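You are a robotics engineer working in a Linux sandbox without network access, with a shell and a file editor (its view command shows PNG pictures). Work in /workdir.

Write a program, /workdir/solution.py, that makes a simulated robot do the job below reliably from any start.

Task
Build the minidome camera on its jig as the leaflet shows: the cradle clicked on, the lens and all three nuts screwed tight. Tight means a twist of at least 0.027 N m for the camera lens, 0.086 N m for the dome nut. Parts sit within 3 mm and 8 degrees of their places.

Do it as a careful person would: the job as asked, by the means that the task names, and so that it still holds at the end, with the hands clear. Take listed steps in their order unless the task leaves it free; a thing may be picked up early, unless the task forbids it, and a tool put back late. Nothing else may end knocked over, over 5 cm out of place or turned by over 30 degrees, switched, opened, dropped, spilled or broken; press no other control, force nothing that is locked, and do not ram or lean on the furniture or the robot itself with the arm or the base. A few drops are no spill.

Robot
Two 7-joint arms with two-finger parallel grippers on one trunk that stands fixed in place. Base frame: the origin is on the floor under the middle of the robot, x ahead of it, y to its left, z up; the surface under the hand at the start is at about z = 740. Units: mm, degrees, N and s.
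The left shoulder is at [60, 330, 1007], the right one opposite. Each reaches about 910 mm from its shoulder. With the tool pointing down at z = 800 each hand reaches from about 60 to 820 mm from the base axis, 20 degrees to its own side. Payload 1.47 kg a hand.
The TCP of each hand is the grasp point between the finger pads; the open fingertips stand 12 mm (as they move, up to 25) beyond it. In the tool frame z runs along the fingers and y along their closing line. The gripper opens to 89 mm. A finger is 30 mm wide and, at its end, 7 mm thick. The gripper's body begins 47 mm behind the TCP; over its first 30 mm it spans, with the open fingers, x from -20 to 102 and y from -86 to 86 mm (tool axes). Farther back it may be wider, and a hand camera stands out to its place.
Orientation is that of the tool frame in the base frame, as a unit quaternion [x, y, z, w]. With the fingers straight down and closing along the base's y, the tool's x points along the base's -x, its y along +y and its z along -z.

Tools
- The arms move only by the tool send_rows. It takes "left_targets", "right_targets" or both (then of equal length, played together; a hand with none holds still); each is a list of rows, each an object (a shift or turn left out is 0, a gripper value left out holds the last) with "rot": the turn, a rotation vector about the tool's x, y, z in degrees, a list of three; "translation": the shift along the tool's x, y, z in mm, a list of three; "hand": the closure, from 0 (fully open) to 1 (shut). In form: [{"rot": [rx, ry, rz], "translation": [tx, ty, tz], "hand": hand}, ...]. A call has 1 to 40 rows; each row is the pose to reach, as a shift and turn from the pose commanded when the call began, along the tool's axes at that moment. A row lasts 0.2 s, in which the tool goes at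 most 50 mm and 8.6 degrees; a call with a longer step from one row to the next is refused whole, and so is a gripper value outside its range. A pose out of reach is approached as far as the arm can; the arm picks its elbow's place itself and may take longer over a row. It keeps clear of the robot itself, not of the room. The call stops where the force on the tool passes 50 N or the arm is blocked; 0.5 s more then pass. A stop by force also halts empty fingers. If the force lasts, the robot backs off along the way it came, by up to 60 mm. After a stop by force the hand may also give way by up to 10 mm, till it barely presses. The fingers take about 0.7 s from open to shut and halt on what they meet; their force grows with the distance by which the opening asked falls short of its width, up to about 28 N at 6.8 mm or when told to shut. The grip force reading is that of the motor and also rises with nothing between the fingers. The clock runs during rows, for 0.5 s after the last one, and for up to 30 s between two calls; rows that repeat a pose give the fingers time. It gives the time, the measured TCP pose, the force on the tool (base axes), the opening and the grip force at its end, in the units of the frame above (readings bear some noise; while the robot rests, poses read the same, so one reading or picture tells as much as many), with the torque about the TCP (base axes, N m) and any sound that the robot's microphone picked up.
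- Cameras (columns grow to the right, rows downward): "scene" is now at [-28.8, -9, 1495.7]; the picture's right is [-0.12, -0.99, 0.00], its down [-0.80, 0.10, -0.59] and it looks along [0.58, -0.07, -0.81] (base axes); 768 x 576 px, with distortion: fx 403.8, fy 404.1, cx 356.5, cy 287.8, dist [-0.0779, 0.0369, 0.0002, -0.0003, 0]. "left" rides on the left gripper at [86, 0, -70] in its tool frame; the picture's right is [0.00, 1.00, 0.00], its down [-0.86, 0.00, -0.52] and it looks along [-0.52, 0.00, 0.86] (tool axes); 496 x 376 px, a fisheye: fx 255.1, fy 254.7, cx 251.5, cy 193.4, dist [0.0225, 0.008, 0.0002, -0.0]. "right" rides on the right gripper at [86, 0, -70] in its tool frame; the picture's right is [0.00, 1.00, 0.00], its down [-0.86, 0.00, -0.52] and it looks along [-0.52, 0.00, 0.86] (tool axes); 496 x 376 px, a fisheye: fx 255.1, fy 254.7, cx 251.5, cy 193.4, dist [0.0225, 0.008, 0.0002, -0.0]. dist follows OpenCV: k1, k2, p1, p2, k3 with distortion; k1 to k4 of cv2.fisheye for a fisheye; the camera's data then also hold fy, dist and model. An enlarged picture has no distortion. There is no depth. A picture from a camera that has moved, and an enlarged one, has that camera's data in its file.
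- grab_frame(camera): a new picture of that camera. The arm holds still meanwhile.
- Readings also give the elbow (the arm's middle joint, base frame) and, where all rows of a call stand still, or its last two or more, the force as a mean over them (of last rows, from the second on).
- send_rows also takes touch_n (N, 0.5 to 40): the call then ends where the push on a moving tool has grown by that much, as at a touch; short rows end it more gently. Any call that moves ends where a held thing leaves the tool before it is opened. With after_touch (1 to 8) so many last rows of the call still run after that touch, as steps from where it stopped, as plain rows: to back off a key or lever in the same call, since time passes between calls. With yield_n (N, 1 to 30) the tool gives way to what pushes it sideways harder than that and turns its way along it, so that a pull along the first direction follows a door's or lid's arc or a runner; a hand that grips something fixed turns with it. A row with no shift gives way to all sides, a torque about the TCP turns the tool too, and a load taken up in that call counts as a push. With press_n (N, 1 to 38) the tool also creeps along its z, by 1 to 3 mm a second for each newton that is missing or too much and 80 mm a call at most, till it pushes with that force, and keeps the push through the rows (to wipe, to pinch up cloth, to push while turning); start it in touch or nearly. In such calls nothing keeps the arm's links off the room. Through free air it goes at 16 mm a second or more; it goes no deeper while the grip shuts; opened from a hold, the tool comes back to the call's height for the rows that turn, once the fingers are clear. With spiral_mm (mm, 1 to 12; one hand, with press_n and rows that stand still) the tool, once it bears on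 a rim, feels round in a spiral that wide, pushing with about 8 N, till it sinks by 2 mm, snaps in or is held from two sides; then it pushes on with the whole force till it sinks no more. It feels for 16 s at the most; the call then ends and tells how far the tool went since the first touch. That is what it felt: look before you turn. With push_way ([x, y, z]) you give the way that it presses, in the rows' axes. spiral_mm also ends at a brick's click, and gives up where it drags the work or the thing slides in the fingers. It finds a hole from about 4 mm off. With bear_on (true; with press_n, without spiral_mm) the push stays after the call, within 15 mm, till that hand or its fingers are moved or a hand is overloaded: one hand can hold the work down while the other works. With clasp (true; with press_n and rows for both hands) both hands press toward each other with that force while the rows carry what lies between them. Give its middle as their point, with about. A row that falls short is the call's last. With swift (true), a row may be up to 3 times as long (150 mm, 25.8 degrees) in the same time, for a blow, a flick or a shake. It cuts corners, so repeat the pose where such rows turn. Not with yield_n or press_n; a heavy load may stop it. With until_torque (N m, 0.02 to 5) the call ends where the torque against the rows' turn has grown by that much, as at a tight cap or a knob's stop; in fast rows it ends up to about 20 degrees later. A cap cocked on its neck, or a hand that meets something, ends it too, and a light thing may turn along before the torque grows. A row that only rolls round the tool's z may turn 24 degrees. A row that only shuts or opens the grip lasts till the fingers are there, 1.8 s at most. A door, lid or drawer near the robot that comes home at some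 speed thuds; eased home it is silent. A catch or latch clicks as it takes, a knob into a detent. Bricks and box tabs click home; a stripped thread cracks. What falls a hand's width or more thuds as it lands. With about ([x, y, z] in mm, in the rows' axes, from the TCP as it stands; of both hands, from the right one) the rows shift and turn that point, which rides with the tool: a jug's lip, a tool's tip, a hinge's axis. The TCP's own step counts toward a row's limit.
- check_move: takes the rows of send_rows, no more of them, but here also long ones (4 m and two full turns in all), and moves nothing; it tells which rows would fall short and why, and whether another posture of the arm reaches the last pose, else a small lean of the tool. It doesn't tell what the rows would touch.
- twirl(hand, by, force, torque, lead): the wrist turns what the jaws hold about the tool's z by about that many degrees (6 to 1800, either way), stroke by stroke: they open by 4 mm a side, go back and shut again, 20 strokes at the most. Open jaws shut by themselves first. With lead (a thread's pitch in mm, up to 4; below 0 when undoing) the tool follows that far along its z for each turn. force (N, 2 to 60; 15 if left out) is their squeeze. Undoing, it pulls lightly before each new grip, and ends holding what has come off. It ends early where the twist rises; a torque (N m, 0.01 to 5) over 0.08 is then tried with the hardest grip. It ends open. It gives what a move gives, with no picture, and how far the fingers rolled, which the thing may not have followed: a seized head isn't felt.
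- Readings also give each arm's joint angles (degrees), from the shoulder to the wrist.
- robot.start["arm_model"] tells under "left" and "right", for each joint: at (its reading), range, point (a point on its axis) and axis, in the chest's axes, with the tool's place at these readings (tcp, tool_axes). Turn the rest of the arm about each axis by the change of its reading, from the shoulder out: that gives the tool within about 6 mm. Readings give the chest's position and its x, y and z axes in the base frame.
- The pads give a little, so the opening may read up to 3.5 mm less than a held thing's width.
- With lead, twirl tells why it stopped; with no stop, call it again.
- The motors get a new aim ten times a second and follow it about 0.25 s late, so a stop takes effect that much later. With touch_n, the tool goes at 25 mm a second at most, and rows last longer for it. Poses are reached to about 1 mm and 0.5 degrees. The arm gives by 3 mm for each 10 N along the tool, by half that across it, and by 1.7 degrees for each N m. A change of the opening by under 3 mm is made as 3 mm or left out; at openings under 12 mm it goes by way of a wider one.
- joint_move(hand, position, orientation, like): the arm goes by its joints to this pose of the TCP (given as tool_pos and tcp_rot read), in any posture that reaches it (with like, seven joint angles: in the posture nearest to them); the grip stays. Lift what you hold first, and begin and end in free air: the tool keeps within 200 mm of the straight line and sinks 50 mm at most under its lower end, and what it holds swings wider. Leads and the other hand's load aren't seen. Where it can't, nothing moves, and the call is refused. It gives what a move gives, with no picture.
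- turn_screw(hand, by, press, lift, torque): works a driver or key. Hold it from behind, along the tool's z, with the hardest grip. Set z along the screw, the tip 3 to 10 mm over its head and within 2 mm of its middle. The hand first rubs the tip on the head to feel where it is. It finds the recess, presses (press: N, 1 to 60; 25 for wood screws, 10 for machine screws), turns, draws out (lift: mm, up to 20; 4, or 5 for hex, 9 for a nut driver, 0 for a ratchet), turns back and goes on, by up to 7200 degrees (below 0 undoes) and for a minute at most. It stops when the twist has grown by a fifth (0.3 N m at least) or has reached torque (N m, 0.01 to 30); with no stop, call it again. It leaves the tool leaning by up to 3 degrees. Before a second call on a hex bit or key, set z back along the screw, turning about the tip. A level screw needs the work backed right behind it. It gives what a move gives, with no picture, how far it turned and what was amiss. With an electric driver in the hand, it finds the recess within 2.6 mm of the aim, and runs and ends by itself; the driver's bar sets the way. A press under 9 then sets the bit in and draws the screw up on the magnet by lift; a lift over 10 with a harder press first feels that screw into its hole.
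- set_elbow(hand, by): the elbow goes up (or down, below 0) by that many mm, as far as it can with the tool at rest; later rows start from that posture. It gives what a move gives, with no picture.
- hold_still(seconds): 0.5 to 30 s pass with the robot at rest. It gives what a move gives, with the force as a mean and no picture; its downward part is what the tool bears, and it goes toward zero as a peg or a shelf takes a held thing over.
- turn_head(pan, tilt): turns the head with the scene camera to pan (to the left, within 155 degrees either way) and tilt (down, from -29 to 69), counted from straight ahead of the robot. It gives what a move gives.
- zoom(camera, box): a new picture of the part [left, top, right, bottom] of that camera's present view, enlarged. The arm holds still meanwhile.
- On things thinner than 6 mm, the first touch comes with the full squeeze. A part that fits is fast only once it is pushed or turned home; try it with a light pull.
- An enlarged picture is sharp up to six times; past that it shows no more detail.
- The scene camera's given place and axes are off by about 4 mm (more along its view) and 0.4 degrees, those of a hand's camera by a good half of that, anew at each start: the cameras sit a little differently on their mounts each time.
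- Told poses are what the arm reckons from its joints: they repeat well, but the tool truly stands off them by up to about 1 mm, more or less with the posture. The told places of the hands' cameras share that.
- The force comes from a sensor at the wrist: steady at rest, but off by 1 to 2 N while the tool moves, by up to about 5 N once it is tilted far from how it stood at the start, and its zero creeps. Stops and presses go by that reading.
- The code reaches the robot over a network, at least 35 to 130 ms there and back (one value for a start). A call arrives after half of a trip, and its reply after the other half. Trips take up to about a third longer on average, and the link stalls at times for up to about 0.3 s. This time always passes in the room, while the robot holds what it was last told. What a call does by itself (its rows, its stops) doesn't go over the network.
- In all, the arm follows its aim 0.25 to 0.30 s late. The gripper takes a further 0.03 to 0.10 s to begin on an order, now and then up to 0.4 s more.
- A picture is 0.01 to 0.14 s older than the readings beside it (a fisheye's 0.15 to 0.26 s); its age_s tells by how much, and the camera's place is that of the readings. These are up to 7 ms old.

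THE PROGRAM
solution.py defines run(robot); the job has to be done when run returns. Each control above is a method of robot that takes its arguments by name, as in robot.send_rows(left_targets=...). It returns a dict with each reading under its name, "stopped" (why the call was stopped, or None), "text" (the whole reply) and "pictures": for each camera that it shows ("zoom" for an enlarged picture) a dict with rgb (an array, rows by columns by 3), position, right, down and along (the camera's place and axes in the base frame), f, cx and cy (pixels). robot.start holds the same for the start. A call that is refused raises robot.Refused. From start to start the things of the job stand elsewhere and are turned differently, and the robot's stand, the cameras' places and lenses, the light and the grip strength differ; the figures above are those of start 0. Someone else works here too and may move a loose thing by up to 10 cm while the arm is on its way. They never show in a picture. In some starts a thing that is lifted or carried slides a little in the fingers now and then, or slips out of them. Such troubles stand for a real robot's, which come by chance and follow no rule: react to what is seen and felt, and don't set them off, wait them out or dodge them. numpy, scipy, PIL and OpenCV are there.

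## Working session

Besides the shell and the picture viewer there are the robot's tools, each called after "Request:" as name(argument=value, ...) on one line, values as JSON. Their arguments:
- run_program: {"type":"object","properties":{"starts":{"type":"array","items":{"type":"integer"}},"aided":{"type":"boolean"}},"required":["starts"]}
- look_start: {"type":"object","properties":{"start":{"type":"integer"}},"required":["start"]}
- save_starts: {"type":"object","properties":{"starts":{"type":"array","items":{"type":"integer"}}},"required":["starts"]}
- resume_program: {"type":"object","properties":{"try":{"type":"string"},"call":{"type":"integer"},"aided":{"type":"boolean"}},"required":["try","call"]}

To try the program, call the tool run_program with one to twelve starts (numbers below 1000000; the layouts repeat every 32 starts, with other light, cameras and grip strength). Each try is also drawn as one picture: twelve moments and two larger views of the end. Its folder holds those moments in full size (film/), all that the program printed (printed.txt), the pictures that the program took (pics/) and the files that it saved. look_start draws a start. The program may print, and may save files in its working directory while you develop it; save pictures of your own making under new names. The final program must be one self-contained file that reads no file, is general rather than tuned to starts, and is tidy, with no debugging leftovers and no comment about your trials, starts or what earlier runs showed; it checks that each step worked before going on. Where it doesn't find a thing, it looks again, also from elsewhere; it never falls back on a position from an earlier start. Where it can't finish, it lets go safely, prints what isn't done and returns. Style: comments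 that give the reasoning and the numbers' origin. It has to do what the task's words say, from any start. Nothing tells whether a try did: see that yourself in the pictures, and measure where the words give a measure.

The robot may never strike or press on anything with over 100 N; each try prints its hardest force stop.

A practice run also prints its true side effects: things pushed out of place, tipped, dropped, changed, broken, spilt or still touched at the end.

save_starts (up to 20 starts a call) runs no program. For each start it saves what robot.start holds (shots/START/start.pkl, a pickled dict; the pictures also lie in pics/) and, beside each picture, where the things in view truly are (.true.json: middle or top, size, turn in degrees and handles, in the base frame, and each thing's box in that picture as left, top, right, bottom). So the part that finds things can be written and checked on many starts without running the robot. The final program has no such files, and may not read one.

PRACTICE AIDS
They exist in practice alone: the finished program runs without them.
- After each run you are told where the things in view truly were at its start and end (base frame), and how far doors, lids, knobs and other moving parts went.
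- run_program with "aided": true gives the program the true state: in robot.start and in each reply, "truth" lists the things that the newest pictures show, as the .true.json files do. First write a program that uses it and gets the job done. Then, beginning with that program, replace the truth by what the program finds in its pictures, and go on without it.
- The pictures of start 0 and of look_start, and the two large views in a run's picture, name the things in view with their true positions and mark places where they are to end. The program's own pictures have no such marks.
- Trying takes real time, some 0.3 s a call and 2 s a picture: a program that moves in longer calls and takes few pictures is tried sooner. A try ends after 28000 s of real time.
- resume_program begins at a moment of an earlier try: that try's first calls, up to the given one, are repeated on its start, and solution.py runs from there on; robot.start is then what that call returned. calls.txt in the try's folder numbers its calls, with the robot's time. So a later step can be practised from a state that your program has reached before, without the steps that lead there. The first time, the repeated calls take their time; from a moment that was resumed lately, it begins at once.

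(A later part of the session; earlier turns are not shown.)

View /workdir/start0/pics/000_scene.png

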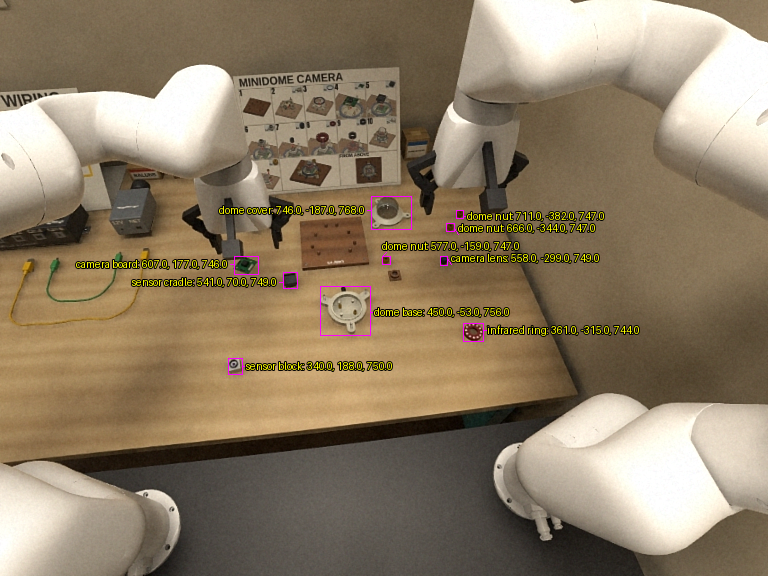

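```bash
cd /workdir; ls runs/002_start0/pics | head -40; cat runs/002_start0/calls.txt | head -30; cat runs/013_start14/printed.txt | cut -c1-230 | sed -n 1,140p
```

```text
000_left.json
000_left.png
000_right.json
000_right.png
000_scene.json
000_scene.png
004_scene.json
004_scene.png
006_zoom.json
006_zoom.png
007_zoom.json
007_zoom.png
009_right.json
009_right.png
011_zoom.json
011_zoom.png
012_zoom.json
012_zoom.png
1 1.8 s send_rows
2 3.5 s send_rows
3 4.9 s turn_head
4 5.0 s grab_frame
5 6.4 s turn_head
6 6.5 s zoom
7 6.7 s zoom
8 9.9 s send_rows
9 10.1 s grab_frame
10 10.2 s zoom
11 10.3 s zoom
    1     6s l joint_move  dq 2 -> [349.5, 330.5, 1180.4] F[0.0, -0.1, -0.2] Tz0.000 w88.8/0 
    2    11s r joint_move  dq 0 -> [349.8, -304.8, 1179.7] F[0.0, 0.3, 0.1] Tz0.020 w88.8/0 
    3    12s r turn_head {'pan': -8, 'tilt': 50} -> [349.9, -304.9, 1179.5] F[0.1, 0.3, 0.2] Tz0.010 w88.8/0 
   13    22s l joint_move  dq 0 -> [599.5, -48.1, 939.6] F[0.0, 0.0, 0.1] Tz0.000 w88.8/0 
   14    23s l 2 rows  -> [599.6, -47.9, 940.0] F[-0.1, -0.1, 0.2] Tz0.000 w88.8/0 
      fit 15 other [  1.13  38.08 103.75] yaw -90.1 lean 31.2 sup 0.95 | moved [ 1.13  0.72 -0.66 -0.11] | z free [-0. -0. -0.] 0.95
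      fit 16 jig [700.54 -88.6  751.29] yaw 0.0 lean 0.0 sup 0.87 | moved [ -9.26 -11.07  -0.71  -0.05] | z free [ 0. -0. -0.] 0.87
   17    29s l joint_move  dq 3 -> [350.1, 329.3, 1179.7] F[-0.2, -0.2, 0.4] Tz0.000 w88.8/0 
   18    32s r joint_move  dq 1 -> [599.7, -48.3, 939.6] F[0.0, 0.2, -0.1] Tz0.000 w88.8/0 
   19    34s r 2 rows  -> [599.7, -47.3, 939.6] F[0.1, 0.1, 0.0] Tz0.020 w88.8/0 
      fit 20 other [-1.38 38.57 97.41] yaw -89.9 lean 31.2 sup 0.91 | moved [-1.38  1.22 -7.    0.05] | z free [ 0. -0. -0.] 0.91
      fit 21 jig [699.81 -87.74 752.84] yaw -0.0 lean 0.0 sup 0.84 | moved [ -9.99 -10.21   0.84  -0.09] | z free [-0.01  0.01  0.03] 0.84
== 0_base after call 21 cpu 18
   plan right tilt 0 0.0s yaw -122 -> 180 goal [697.46 -87.74 752.  ] [ 25.  11.  -0. 121.   0.  47. -33.]
   22    48s r joint_move  dq 3 -> [504.6, -125.3, 861.0] F[0.0, -0.1, 0.1] Tz0.020 w88.8/0 
   23    49s r 1 rows hand 0.00  -> [504.5, -125.3, 860.9] F[0.0, -0.1, 0.1] Tz0.020 w88.8/0 
      fit 24 base [ 504.53 -129.68  740.  ] yaw 57.7 lean 0.0 sup 0.63 | moved [ 2.51 -1.1   0.    0.14] | z free [-0.36 -0.45 -1.95] 0.87
      fit 24 base [ 504.12 -130.2   737.93] yaw 57.7 lean 0.2 sup 0.87 | moved [ 2.09 -1.63 -9.07  0.08] | z free [0. 0. 0.] 0.87
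   25    54s r 4 rows  -> [506.2, -126.0, 791.9] F[-0.4, -0.1, -0.1] Tz0.000 w88.8/0 
      fit 26 base [ 504.08 -129.77  737.93] yaw 57.6 lean 0.2 sup 0.86 | moved [-0.04  0.43  0.   -0.05] | z free [-0.05 -0.08 -0.14] 0.86
   27    56s r 1 rows  -> [506.6, -126.1, 788.1] F[0.0, 0.1, -0.1] Tz0.000 w88.8/0 
   28    59s r 9 rows {'touch_n': 6} -> [506.6, -126.2, 758.9] F[-0.1, 0.1, 0.0] Tz0.010 w88.8/0 
   29    60s r 1 rows hand 0.14  -> [506.5, -126.1, 759.0] F[-0.5, 0.1, 0.6] Tz0.000 w84.0/27 
   30    64s r 13 rows  -> [701.7, -88.6, 797.5] F[-0.2, -0.2, -1.9] Tz0.010 w84.0/28 
      fit 31 base [-4.4  -0.12 20.27] yaw 113.1 lean 0.4 sup 0.81 | moved [-0.19  0.08  0.   -0.16] | z free [ 0.04  0.   -0.04] 0.81
      fit 31 jig [699.73 -87.4  752.  ] yaw 0.1 lean 0.0 sup 0.43 | moved [-0.07  0.34  0.    0.1 ] | z free [0.01 0.05 0.09] 0.43
   32    65s r 3 rows  -> [702.0, -87.2, 786.4] F[-0.1, -0.1, -1.8] Tz0.010 w84.0/27 
   33    68s r 10 rows {'touch_n': 4} -> [702.0, -88.1, 774.2] F[-0.4, 0.0, -2.0] Tz0.010 w84.0/28 
   34    69s r 1 rows hand 0.00  -> [702.1, -88.0, 774.4] F[-0.2, 0.1, 0.0] Tz0.010 w88.8/0 
   35    71s r 5 rows  -> [702.5, -88.0, 814.8] F[-0.2, -0.1, 0.1] Tz0.010 w88.8/0 
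      fit 36 base [698.55 -88.81 752.  ] yaw 0.2 lean 0.0 sup 0.52 | moved [ 1.16 -1.41  0.    0.12] | z free [-0.82  0.05 -1.81] 0.85
   37    72s r 2 rows  -> [702.5, -88.3, 865.5] F[0.1, 0.1, 0.0] Tz0.000 w88.8/0 
== 1_ring after call 37 cpu 24
   plan left tilt 16 0.1s yaw 120 -> 120 goal [698.55 -88.81 764.  ] [ 13.  50.   3.  62.  11.  57. -50.]
   38    75s r joint_move  dq 1 -> [349.8, -304.4, 1179.7] F[-0.2, 0.1, 0.1] Tz0.020 w88.8/0 
   39    79s l joint_move  dq 1 -> [754.1, 107.5, 876.0] F[-0.2, 0.0, 0.4] Tz0.000 w88.8/0 
   40    80s l 1 rows hand 0.76  -> [753.8, 107.1, 875.8] F[-0.5, -0.1, 0.6] Tz0.030 w21.6/0 
      fit 41 ring [797.74 101.54 752.  ] yaw 1.5 lean 0.0 sup 0.78 | moved [-1.29 -1.9   0.    1.37] | z free [ 0.26  0.15 -0.73] 0.81
   42    82s l 4 rows  -> [765.1, 83.7, 790.5] F[-0.5, -0.1, 0.6] Tz0.030 w21.6/0 
      fit 43 ring [798.27 101.87 752.  ] yaw 1.4 lean 0.0 sup 0.66 | moved [ 0.53  0.33  0.   -0.15] | z free [-0.01 -0.07  0.16] 0.68
   44    83s l 1 rows  -> [766.8, 83.8, 785.9] F[-0.6, 0.0, 0.4] Tz0.030 w21.6/0 
   45    84s l 3 rows {'touch_n': 6} -> [767.6, 80.5, 778.5] F[-1.0, -0.1, 1.8] Tz0.030 w21.6/0 
   46    85s l 1 rows hand 1.00  -> [767.4, 80.9, 777.8] F[-0.6, 0.0, 0.5] Tz0.030 w5.2/26 
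   47    88s l 11 rows  -> [667.2, -109.5, 806.7] F[-0.5, 0.1, 0.3] Tz0.020 w5.2/26 
      fit 48 ring [ -7.66 -37.78  25.04] yaw -120.7 lean 16.2 sup 0.59 | moved [ 1.35 -0.53  0.    0.  ] | z free [ 0.67  0.51 -1.39] 0.82
      fit 48 base [698.43 -88.45 752.  ] yaw 0.2 lean 0.0 sup 0.85 | moved [-0.12  0.35  0.    0.05] | z free [ 0.07  0.26 -0.41] 0.87
   49    90s l 3 rows  -> [665.4, -106.7, 795.9] F[-0.4, 0.1, 0.5] Tz0.020 w5.2/26 
   50    91s l 5 rows {'touch_n': 4} -> [666.2, -108.5, 795.3] F[-0.4, 0.0, 1.0] Tz0.020 w5.2/26 stopped in row 5 (left hand): TOUCH
   51    92s l 1 rows hand 0.76  -> [666.2, -108.5, 795.2] F[-0.5, 0.0, 0.5] Tz0.020 w22.1/0 
   52    94s l 4 rows  -> [663.2, -103.6, 813.2] F[-0.4, -0.3, 0.3] Tz0.030 w22.1/0 
      fit 53 ring [697.25 -89.57 764.  ] yaw 0.2 lean 0.0 sup 0.73 | moved [-1.18 -1.12  0.    0.  ] | z free [ 0.24  0.18 -0.61] 0.81
   54    95s l 2 rows  -> [663.4, -103.9, 864.5] F[-0.4, -0.2, 0.1] Tz0.020 w22.1/0 
== 2_board after call 54 cpu 25
   plan left tilt 0 0.1s yaw -178 -> -178 goal [560.  60. 740.] [ 6. 38.  0. 79. -0. 63.  9.]
   55    97s l joint_move  dq 0 -> [695.6, 263.5, 871.9] F[0.1, 0.0, 0.2] Tz0.010 w22.1/0 
   56    98s l 1 rows hand 0.68  -> [695.2, 262.2, 871.1] F[-0.1, -0.1, -0.1] Tz0.000 w27.9/0 
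      fit 57 board [695.32 259.3  740.  ] yaw -177.7 lean 0.0 sup 0.74 | moved [-1.33 -3.11  0.   -0.09] | z free [ 0.14 -0.    0.32] 0.73
   58   100s l 4 rows  -> [693.5, 259.5, 784.4] F[0.0, 0.0, 0.1] Tz0.010 w27.9/0 
      fit 59 board [695.01 258.99 740.  ] yaw -177.6 lean 0.0 sup 0.71 | moved [-0.31 -0.31  0.    0.03] | z free [-0.52  0.02 -0.99] 0.85
   60   101s l 1 rows  -> [693.3, 258.4, 779.2] F[0.0, 0.0, -0.1] Tz0.010 w27.9/0 
   61   102s l 4 rows {'touch_n': 6} -> [694.0, 259.5, 771.0] F[-0.3, 0.0, -0.1] Tz0.000 w27.9/0 
   62   104s l 1 rows hand 0.93  -> [694.1, 259.5, 771.1] F[-0.1, 0.0, 0.2] Tz0.000 w14.1/20 
   63   107s l 13 rows  -> [558.3, 60.8, 779.6] F[-0.2, -0.1, -0.4] Tz0.000 w14.1/21 
   64   109s l 7 rows {'touch_n': 3} -> [558.6, 60.7, 771.1] F[-0.3, 0.2, 0.4] Tz0.000 w14.1/20 stopped in row 7 (left hand): TOUCH
   65   110s l 1 rows hand 0.68  -> [558.7, 60.7, 771.1] F[-0.2, 0.0, 0.0] Tz0.000 w27.9/0 
   66   111s l 4 rows  -> [558.9, 60.7, 792.0] F[-0.1, -0.2, -0.2] Tz0.000 w27.9/0 
   67   112s l 2 rows  -> [558.8, 60.2, 851.9] F[-0.1, -0.2, -0.3] Tz0.010 w27.9/0 
   plan right tilt 0 0.1s yaw -178 -> 0 goal [698.43 -88.45 764.  ] [38. 37. -0. 81.  0. 62. 36.]
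   68   114s l joint_move  dq 1 -> [349.8, 330.6, 1180.6] F[0.0, -0.2, -0.2] Tz0.000 w27.9/0 
   69   118s r joint_move  dq 1 -> [558.3, 60.4, 871.0] F[-0.2, 0.1, 0.6] Tz0.010 w88.8/0 
   70   119s r 1 rows hand 0.68  -> [558.3, 60.3, 871.1] F[-0.3, 0.1, 0.6] Tz0.010 w27.5/0 
      fit 71 board [560.36  60.63 740.  ] yaw -177.7 lean 0.0 sup 0.69 | moved [ 0.66  0.43  0.   -0.07] | z free [-1.36 -0.05 -2.5 ] 0.88
   72   121s r 4 rows  -> [558.3, 60.6, 786.1] F[0.0, 0.0, 0.5] Tz0.010 w27.5/0 
      fit 73 board [560.36  60.65 740.  ] yaw -177.9 lean 0.0 sup 0.56 | moved [-0.    0.02  0.   -0.16] | z free [-1.61  0.11 -2.85] 0.86
      fit 73 board [559.28  60.79 737.83] yaw -177.9 lean 0.7 sup 0.88 | moved [-1.09  0.16 -9.17 -0.24] | z free [-0.01  0.   -0.02] 0.88
   74   123s r 1 rows  -> [557.3, 60.9, 778.8] F[-0.1, 0.2, 0.5] Tz0.010 w27.5/0 
   75   125s r 4 rows {'touch_n': 6} -> [558.4, 59.9, 769.6] F[0.0, 0.2, 0.4] Tz0.010 w27.5/0 
   76   126s r 1 rows hand 0.93  -> [558.3, 59.9, 769.6] F[0.1, 0.1, 0.4] Tz0.020 w14.1/22 
   77   131s r 24 rows  -> [687.3, -74.9, 826.3] F[0.1, 0.0, 0.4] Tz0.020 w14.1/22 
   78   133s r 5 rows  -> [698.8, -88.2, 817.0] F[-0.2, 0.1, 0.4] Tz0.010 w14.1/22 
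      fit 79 board [ 0.89  0.   30.94] yaw -57.3 lean 0.2 sup 0.87 | moved [ 0.26  0.62  0.   -0.24] | z free [-0.48  0.08  0.6 ] 0.85
      fit 79 base [698.3  -88.66 752.  ] yaw 0.7 lean 0.0 sup 0.55 | moved [-0.13 -0.21  0.    0.48] | z free [ 0.7   0.44 -1.65] 0.77
   80   135s r 3 rows  -> [699.5, -88.6, 806.3] F[-0.2, 0.2, 0.2] Tz0.000 w14.1/22 
   81   137s r 7 rows {'touch_n': 4} -> [699.4, -88.4, 797.2] F[0.8, 0.1, 0.3] Tz0.010 w14.1/22 
   82   138s r 1 rows hand 0.68  -> [699.3, -88.4, 797.2] F[0.0, 0.2, 0.4] Tz0.020 w27.9/0 
   83   140s r 4 rows  -> [699.2, -88.3, 819.1] F[0.0, 0.1, 0.0] Tz0.000 w27.9/0 
      fit 84 board [697.41 -88.44 764.  ] yaw 0.0 lean 0.0 sup 0.45 | moved [-0.89  0.22  0.   -0.7 ] | z free [ 1.47  0.09 -2.8 ] 0.87
   85   141s r 2 rows  -> [698.8, -88.2, 865.1] F[-0.2, -0.3, 0.4] Tz0.010 w27.9/0 
== 3_cradle after call 85 cpu 30
   plan right tilt 0 0.0s yaw -117 -> -180 goal [697.41 -88.44 766.  ] [ 48.  43.  -0.  70.   0.  67. -15.]
   86   144s r joint_move  dq 2 -> [499.9, 163.3, 872.8] F[0.0, 0.2, 0.3] Tz0.010 w27.9/0 
   87   145s r 1 rows hand 0.51  -> [499.9, 163.5, 872.6] F[-0.1, 0.0, 0.9] Tz0.010 w44.1/0 
      fit 88 cradle [500.8  160.85 740.  ] yaw 63.0 lean 0.0 sup 0.70 | moved [ 1.15 -2.39  0.   -0.01] | z free [-0.39 -0.51 -1.55] 0.91
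   89   147s r 4 rows  -> [500.3, 160.8, 792.6] F[0.1, 0.2, 0.4] Tz0.010 w44.1/0 
      fit 90 cradle [500.87 161.17 740.  ] yaw 63.1 lean 0.0 sup 0.44 | moved [0.06 0.32 0.   0.05] | z free [-0.66 -0.8  -1.39] 0.79
      fit 90 cradle [500.26 160.44 738.65] yaw 63.0 lean 0.8 sup 0.79 | moved [-0.54 -0.4  -8.35 -0.02] | z free [0. 0. 0.] 0.79
   91   149s r 1 rows  -> [500.2, 159.8, 787.3] F[-0.1, 0.1, 0.4] Tz0.010 w44.1/0 
   92   150s r 5 rows {'touch_n': 6} -> [500.4, 159.8, 771.1] F[-0.1, 0.0, 0.4] Tz0.000 w44.1/0 
   93   152s r 1 rows hand 0.76  -> [500.5, 159.7, 771.2] F[0.0, 0.1, 0.1] Tz0.000 w29.6/28 
   94   156s r 14 rows  -> [697.1, -88.5, 823.4] F[0.1, 0.2, 0.3] Tz0.010 w29.6/27 
      fit 95 cradle [ 0.57  0.03 31.71] yaw -158.2 lean 0.3 sup 0.62 | moved [0.58 0.63 0.   0.48] | z free [-0.4  -0.01  0.33] 0.64
      fit 95 board [698.51 -88.79 764.  ] yaw -0.7 lean 0.0 sup 0.55 | moved [ 1.1  -0.35  0.   -0.66] | z free [-1.47  0.14 -2.59] 0.66
   96   157s r 3 rows  -> [698.2, -88.7, 811.4] F[0.0, 0.0, 0.4] Tz0.010 w29.6/27 
   97   160s r 11 rows {'touch_n': 4} -> [697.5, -88.7, 798.4] F[0.1, 0.2, 1.2] Tz0.010 w29.6/28 
   98   161s r 1 rows hand 0.51  -> [697.5, -88.8, 798.4] F[0.1, 0.0, 0.6] Tz0.000 w43.7/0 
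   99   162s r 4 rows  -> [697.6, -88.4, 824.6] F[0.1, 0.1, 0.3] Tz0.000 w43.7/0 
      fit 100 cradle [697.81 -88.71 766.  ] yaw -0.2 lean 0.0 sup 0.74 | moved [-0.71  0.08  0.    0.49] | z free [-0.15  0.   -0.17] 0.75
  101   164s r 4 rows hand 0.76  -> [698.2, -88.9, 817.1] F[0.1, 0.1, 0.3] Tz0.000 w21.6/0 
  102   166s r 5 rows {'touch_n': 3} -> [698.1, -88.4, 811.1] F[-0.2, 0.2, 0.8] Tz0.010 w21.6/0 stopped in row 5 (right hand): TOUCH
  103   169s r 10 rows {'press_n': 26, 'yield_n': 2} -> [699.4, -89.3, 809.6] F[-0.9, -1.4, 25.3] Tz0.030 w17.6/2  heard=snap
  104   171s r 7 rows {'press_n': 14, 'yield_n': 1} -> [699.0, -89.5, 809.8] F[0.2, 0.6, 14.7] Tz0.000 w17.2/0 
  105   173s r 7 rows {'press_n': 2, 'yield_n': 1} -> [696.9, -91.5, 810.3] F[1.0, -0.8, 2.4] Tz-0.020 w20.8/0 
  106   174s r 3 rows hand 0.50  -> [695.8, -90.4, 820.9] F[0.0, 0.3, 0.5] Tz0.000 w44.1/0 
  107   176s r 1 rows  -> [695.8, -90.5, 864.7] F[-0.1, 0.2, 0.3] Tz0.010 w44.1/0 
== 4_block after call 107 cpu 31
   plan right tilt 0 0.0s yaw -150 -> 180 goal [697.81 -88.71 778.2 ] [48. 27. -0. 97.  0. 56. 17.]
  108   178s r joint_move  dq 1 -> [451.0, 102.3, 873.0] F[0.0, 0.3, 0.6] Tz0.010 w44.1/0 
  109   180s r 1 rows hand 0.57  -> [451.0, 102.3, 873.0] F[0.0, 0.3, 0.5] Tz0.000 w38.0/0 
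      fit 110 block [452.39 100.38 740.  ] yaw 30.6 lean 0.0 sup 0.93 | moved [ 1.71 -1.85  0.    0.14] | z free [-0.37 -0.24 -0.96] 0.93
  111   181s r 4 rows  -> [452.4, 99.8, 794.4] F[-0.1, 0.4, 0.1] Tz0.010 w38.0/0 
      fit 112 block [453.1 100.6 740. ] yaw 31.6 lean 0.0 sup 0.59 | moved [0.71 0.21 0.   0.94] | z free [-1.   -0.58 -1.5 ] 0.76
      fit 112 block [452.01  99.95 738.45] yaw 30.5 lean 0.2 sup 0.90 | moved [-0.39 -0.43 -8.55 -0.11] | z free [-0. -0. -0.] 0.90
  113   183s r 1 rows  -> [452.7, 100.2, 787.3] F[-0.1, 0.2, 0.4] Tz0.010 w38.0/0 
  114   184s r 5 rows {'touch_n': 6} -> [451.7, 100.5, 772.0] F[-0.1, 0.2, 0.4] Tz0.020 w38.0/0 
  115   186s r 1 rows hand 0.82  -> [451.7, 100.4, 772.0] F[0.0, 0.2, 0.5] Tz0.010 w23.9/28 
  116   190s r 14 rows  -> [697.5, -88.6, 832.8] F[-0.2, 0.5, 0.1] Tz0.010 w23.9/27 
      fit 117 block [ 0.09 -0.03 32.71] yaw 40.5 lean 0.4 sup 0.66 | moved [-0.14 -0.35  0.   -0.14] | z free [-0.12 -0.    0.12] 0.66
      fit 117 cradle [697.53 -88.18 766.  ] yaw 0.4 lean 0.0 sup 0.55 | moved [-0.28  0.53  0.    0.58] | z free [-1.09  0.26 -1.85] 0.76
  118   191s r 3 rows  -> [697.5, -87.0, 821.6] F[-0.5, 0.3, 0.2] Tz0.020 w23.9/28 
  119   193s r 9 rows {'touch_n': 4} -> [698.3, -87.9, 815.2] F[-0.1, 0.3, 0.1] Tz0.020 w23.9/27 stopped in row 9 (right hand): TOUCH
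  120   194s r 1 rows hand 0.57  -> [698.3, -87.9, 815.1] F[-0.1, 0.5, 0.1] Tz0.020 w38.0/0 
  121   196s r 4 rows  -> [698.2, -88.1, 842.5] F[-0.3, 0.3, 0.4] Tz0.010 w38.0/0 
      fit 122 block [698.91 -88.02 778.2 ] yaw 1.7 lean 0.0 sup 0.74 | moved [1.38 0.16 0.   1.27] | z free [-0.94 -0.02 -1.33] 0.87
  123   198s r 1 rows  -> [698.1, -88.4, 865.5] F[-0.3, 0.5, 0.1] Tz0.020 w38.0/0 
   plan left tilt 0 0.1s yaw 167 -> 167 goal [560.  60. 740.] [18. 34.  0. 86. -0. 60.  5.]
  124   201s r joint_move  dq 1 -> [349.9, -305.0, 1179.2] F[-0.1, 0.4, 0.1] Tz0.010 w38.0/0 
  125   203s l joint_move  dq 0 -> [649.0, 140.8, 870.7] F[-0.2, -0.2, 0.1] Tz0.010 w27.9/0 
  126   205s l 1 rows hand 0.66  -> [648.8, 141.1, 870.5] F[0.1, -0.1, -0.1] Tz0.000 w31.3/0 
      fit 127 lens [648.72 138.4  740.  ] yaw 1.7 lean 0.0 sup 0.78 | moved [-0.68 -2.1   0.    0.02] | z free [ 0.31 -0.05  0.73] 0.80
  128   206s l 4 rows  -> [648.9, 137.8, 790.5] F[0.0, -0.1, -0.2] Tz0.000 w31.3/0 
```

```bash
cd /workdir; python3 -c "
import cv2,glob
for f in sorted(glob.glob('runs/00[234]_start0/pics/*zoom.png')): print(f, cv2.imread(f).shape)
" | head -40
```

```text
runs/002_start0/pics/006_zoom.png (576, 768, 3)
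runs/002_start0/pics/007_zoom.png (576, 768, 3)
runs/002_start0/pics/011_zoom.png (496, 496, 3)
runs/002_start0/pics/012_zoom.png (496, 496, 3)
runs/003_start0/pics/003_zoom.png (496, 496, 3)
runs/003_start0/pics/005_zoom.png (496, 496, 3)
runs/003_start0/pics/007_zoom.png (496, 496, 3)
runs/003_start0/pics/008_zoom.png (496, 496, 3)
runs/003_start0/pics/010_zoom.png (496, 496, 3)
runs/003_start0/pics/011_zoom.png (496, 496, 3)
runs/003_start0/pics/014_zoom.png (496, 496, 3)
runs/003_start0/pics/015_zoom.png (496, 496, 3)
runs/003_start0/pics/017_zoom.png (496, 496, 3)
runs/003_start0/pics/018_zoom.png (496, 496, 3)
runs/003_start0/pics/020_zoom.png (496, 496, 3)
runs/003_start0/pics/021_zoom.png (496, 496, 3)
runs/003_start0/pics/024_zoom.png (496, 496, 3)
runs/003_start0/pics/025_zoom.png (496, 496, 3)
runs/003_start0/pics/027_zoom.png (496, 496, 3)
runs/003_start0/pics/028_zoom.png (496, 496, 3)
runs/003_start0/pics/030_zoom.png (496, 496, 3)
runs/003_start0/pics/031_zoom.png (496, 496, 3)
runs/003_start0/pics/035_zoom.png (496, 496, 3)
runs/003_start0/pics/037_zoom.png (496, 496, 3)
runs/003_start0/pics/040_zoom.png (496, 496, 3)
runs/003_start0/pics/042_zoom.png (496, 496, 3)
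runs/003_start0/pics/044_zoom.png (496, 496, 3)
runs/003_start0/pics/047_zoom.png (496, 496, 3)
runs/003_start0/pics/049_zoom.png (496, 496, 3)
runs/003_start0/pics/051_zoom.png (496, 496, 3)
runs/003_start0/pics/053_zoom.png (496, 496, 3)
runs/003_start0/pics/056_zoom.png (496, 496, 3)
runs/003_start0/pics/058_zoom.png (496, 496, 3)
runs/003_start0/pics/060_zoom.png (496, 496, 3)
runs/003_start0/pics/063_zoom.png (496, 496, 3)
runs/003_start0/pics/065_zoom.png (496, 496, 3)
runs/003_start0/pics/067_zoom.png (496, 496, 3)
runs/003_start0/pics/070_zoom.png (496, 496, 3)
runs/003_start0/pics/073_zoom.png (496, 496, 3)
runs/003_start0/pics/076_zoom.png (496, 496, 3)
```

View /workdir/runs/002_start0/pics/006_zoom.png

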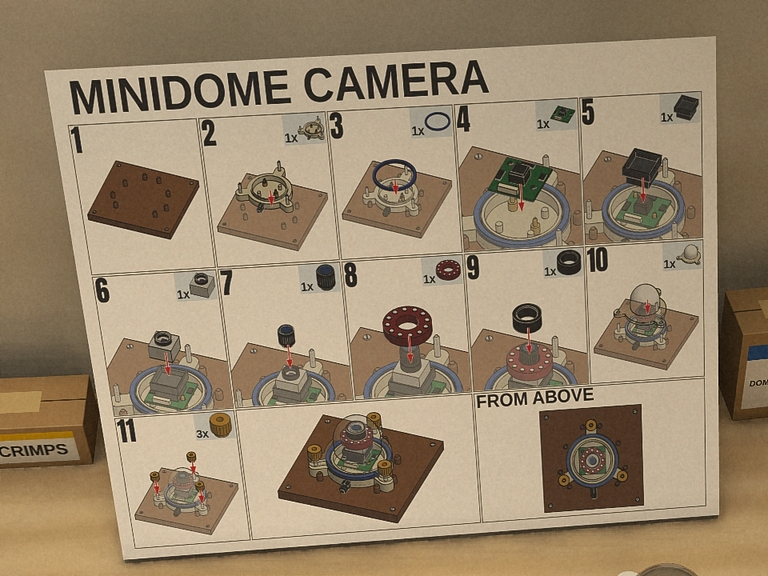

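```bash
cd /workdir; cut -c1-200 runs/015_start14/printed.txt | grep -v "mean force" | head -60; tail -30 solution.py; sed -n 140,175p runs/013_start14/printed.txt | cut -c1-200
```

```text
  151   344s r twirl {'by': 90, 'force': 15, 'lead': 0.5, 'torque': 0.08} -> [696.9, -87.7, 825.6] F[-0.1, 0.8, -0.2] Tz0.000 w24.8/0 the twist at the wrist rose to the torque asked for fingers rolled
  152   356s r twirl {'by': 90, 'force': 15, 'lead': 0.5, 'torque': 0.12} -> [696.9, -87.6, 825.6] F[-0.3, 0.5, 0.2] Tz0.020 w24.8/0 the twist at the wrist rose to the torque asked for fingers rolled=
  153   368s r twirl {'by': 90, 'force': 15, 'lead': 0.5, 'torque': 0.18} -> [697.0, -87.8, 825.5] F[-0.5, 0.2, 0.4] Tz0.000 w24.8/0 the twist at the wrist rose to the torque asked for fingers rolled=
  154   377s r twirl {'by': 90, 'force': 15, 'lead': 0.5, 'torque': 0.27} -> [696.9, -87.9, 825.7] F[-0.4, 0.4, 0.0] Tz0.010 w24.8/0  fingers rolled=90.0 strokes=2
  155   390s r twirl {'by': 90, 'force': 15, 'lead': 0.5, 'torque': 0.4} -> [696.9, -88.0, 826.3] F[-0.5, 0.4, 0.3] Tz0.010 w24.8/0  fingers rolled=90.0 strokes=2
  156   409s r twirl {'by': 90, 'force': 15, 'lead': 0.5, 'torque': 0.6} -> [696.9, -88.2, 826.4] F[-0.3, 0.5, 0.3] Tz0.010 w24.8/0  fingers rolled=90.0 strokes=2
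    d = pickle.load(open(glob.glob('/workdir/runs/%s/state_0*.pkl' % folder.split('+')[0])[0], 'rb')); d.update(pickle.load(open('/workdir/runs/%s/state_%s.pkl' % (folder.split('+')[-1], name), 'rb')))
    tap = Tap(robot, d['n']); now = robot.start; tap.start = d['start']; TAP[:] = [tap]; job = Job(tap)
    job.jig, job.wall, job.fixtures, job.scene_correction = d['jig'], d['wall'], [(h, m.astype(float)) for h, m in d['fixtures']], d['corr']
    job.loose, job.built = [[Thing(KINDS[n], p) for n, p in d[k]] for k in ('loose', 'built')]
    job.parked = {a for a in job.arms if a.side in d['parked']}
    o = now if 'right_tool_pos' in now else tap.hold_still(seconds=0.5)
    for a, m in zip(job.arms, d['mounts']): a.mount, a.level = m; a.note(o)
    return job
_mount = Job.mount
def mount(self, kind):
    name = '%d_%s' % (len(self.built), NAMES[id(kind.solids)]); save_state(self, name); print('==', name, 'after call', TAP[0].n, 'cpu %.0f' % time.process_time())
    return _mount(self, kind)
Job.mount = mount
_best_plan = best_plan
def best_plan(arm, space, thing, goals, hover, tilt=0.0, *a, **k):
    t0 = time.process_time(); p = _best_plan(arm, space, thing, goals, hover, tilt, *a, **k)
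    if p or time.process_time() - t0 > .5: print('   plan', arm.side, 'tilt', tilt, '%.1fs' % (time.process_time() - t0), *(('yaw', round(yaw_of(thing.pose @ p.hold @ DOWN)), '->', round(yaw_of(p.goal @ p.hold @ DOWN)), 'goal', p.goal[:3, 3], p.joints.round()) if p else ()))
    return p
_run = run
def run(robot):
    TAP.append(Tap(robot))
    try: _run(TAP[0])
    except Exception: print(traceback.format_exc()[-900:])


def _run(robot):
    job = load_state(robot.real, '013_start14', '5_lensin'); robot = TAP[0]
    arm = job.right
    for t in (0.08, 0.12, 0.18, 0.27, 0.4, 0.6):
        arm.note(robot.twirl(hand='right', by=90, force=15, lead=0.5, torque=t))
  128   206s l 4 rows  -> [648.9, 137.8, 790.5] F[0.0, -0.1, -0.2] Tz0.000 w31.3/0 
      fit 129 lens [648.48 138.39 740.  ] yaw 0.3 lean 0.0 sup 0.62 | moved [-0.24 -0.01  0.   -1.39] | z free [ 0.31 -0.06  0.36] 0.68
      fit 129 lens [649.13 138.32 740.65] yaw -7.8 lean 0.4 sup 0.74 | moved [ 0.41 -0.09 -6.35 -9.46] | z free [-0.  0. -0.] 0.73
  130   208s l 2 rows  -> [649.0, 137.9, 786.8] F[0.0, -0.2, -0.3] Tz0.010 w31.3/0 
  131   210s l 6 rows {'touch_n': 6} -> [648.9, 138.3, 769.7] F[0.0, -0.2, -0.2] Tz0.010 w31.3/0 
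  132   211s l 1 rows hand 0.91  -> [648.8, 139.0, 769.8] F[0.1, -0.3, -0.2] Tz0.000 w16.0/18 
  133   213s l 9 rows  -> [559.3, 60.3, 779.3] F[0.0, -0.1, -0.2] Tz0.000 w16.0/18 
  134   216s l 8 rows {'touch_n': 3} -> [560.3, 60.6, 769.4] F[0.1, -0.2, 0.0] Tz0.010 w16.0/18 stopped in row 7 (left hand): TOUCH
  135   217s l 1 rows hand 0.66  -> [560.2, 60.6, 769.4] F[-0.1, -0.3, -0.1] Tz0.000 w30.0/0 
  136   218s l 4 rows  -> [559.7, 60.4, 796.3] F[0.0, -0.1, -0.5] Tz0.010 w30.0/0 
  137   219s l 2 rows  -> [559.8, 60.8, 856.0] F[0.0, 0.0, -0.4] Tz0.010 w30.0/0 
   plan right tilt 0 0.0s yaw -148 -> -163 goal [698.91 -88.02 794.3 ] [38. 37. -0. 80.  0. 62.  6.]
  138   222s l joint_move  dq 1 -> [349.6, 329.7, 1180.3] F[0.1, -0.1, -0.1] Tz0.000 w30.0/0 
  139   224s r joint_move  dq 1 -> [560.6, 60.6, 870.2] F[0.0, 0.1, 0.1] Tz0.020 w38.0/0 
  140   225s r 1 rows hand 0.66  -> [560.6, 60.4, 870.2] F[0.0, 0.3, 0.1] Tz0.030 w30.0/0 
      fit 141 lens [560.52  60.29 740.  ] yaw 1.8 lean 0.0 sup 0.81 | moved [-0.17  0.25  0.    0.12] | z free [-0.26 -0.15 -0.67] 0.82
  142   228s r 4 rows  -> [560.5, 60.2, 792.4] F[-0.1, 0.3, 0.1] Tz0.020 w30.0/0 
      fit 143 lens [561.17  60.78 740.  ] yaw 4.7 lean 0.0 sup 0.41 | moved [0.65 0.49 0.   2.86] | z free [-1.14 -0.65 -1.41] 0.73
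      fit 143 lens [560.13  60.08 738.61] yaw 4.3 lean 0.4 sup 0.74 | moved [-0.39 -0.2  -8.39  2.49] | z free [0. 0. 0.] 0.74
  144   229s r 1 rows  -> [559.8, 60.5, 785.9] F[-0.1, 0.1, 0.5] Tz0.020 w30.0/0 
  145   230s r 5 rows {'touch_n': 6} -> [560.7, 60.1, 769.8] F[-0.4, 0.1, 0.3] Tz0.010 w30.0/0 
  146   232s r 1 rows hand 0.91  -> [560.6, 60.0, 769.8] F[-0.6, 0.2, 0.1] Tz0.010 w16.0/19 
  147   235s r 12 rows  -> [699.5, -88.4, 843.0] F[-0.1, 0.3, 0.0] Tz0.010 w16.0/19 
      fit 148 lens [-0.51 -0.22 30.34] yaw -132.6 lean 0.3 sup 0.53 | moved [0.07 0.37 0.   0.  ] | z free [-0.02 -0.    0.02] 0.54
      fit 148 block [699.27 -87.79 778.2 ] yaw 1.9 lean 0.0 sup 0.76 | moved [0.36 0.23 0.   0.25] | z free [-0.74 -0.22 -1.04] 0.82
  149   236s r 3 rows  -> [699.4, -88.3, 831.9] F[-0.3, 0.1, -0.1] Tz0.010 w16.0/20 
  150   238s r 6 rows {'touch_n': 4} -> [699.4, -87.0, 825.3] F[-0.7, 0.2, 1.7] Tz0.010 w16.0/19 
above seat -0.18839622634698117
```

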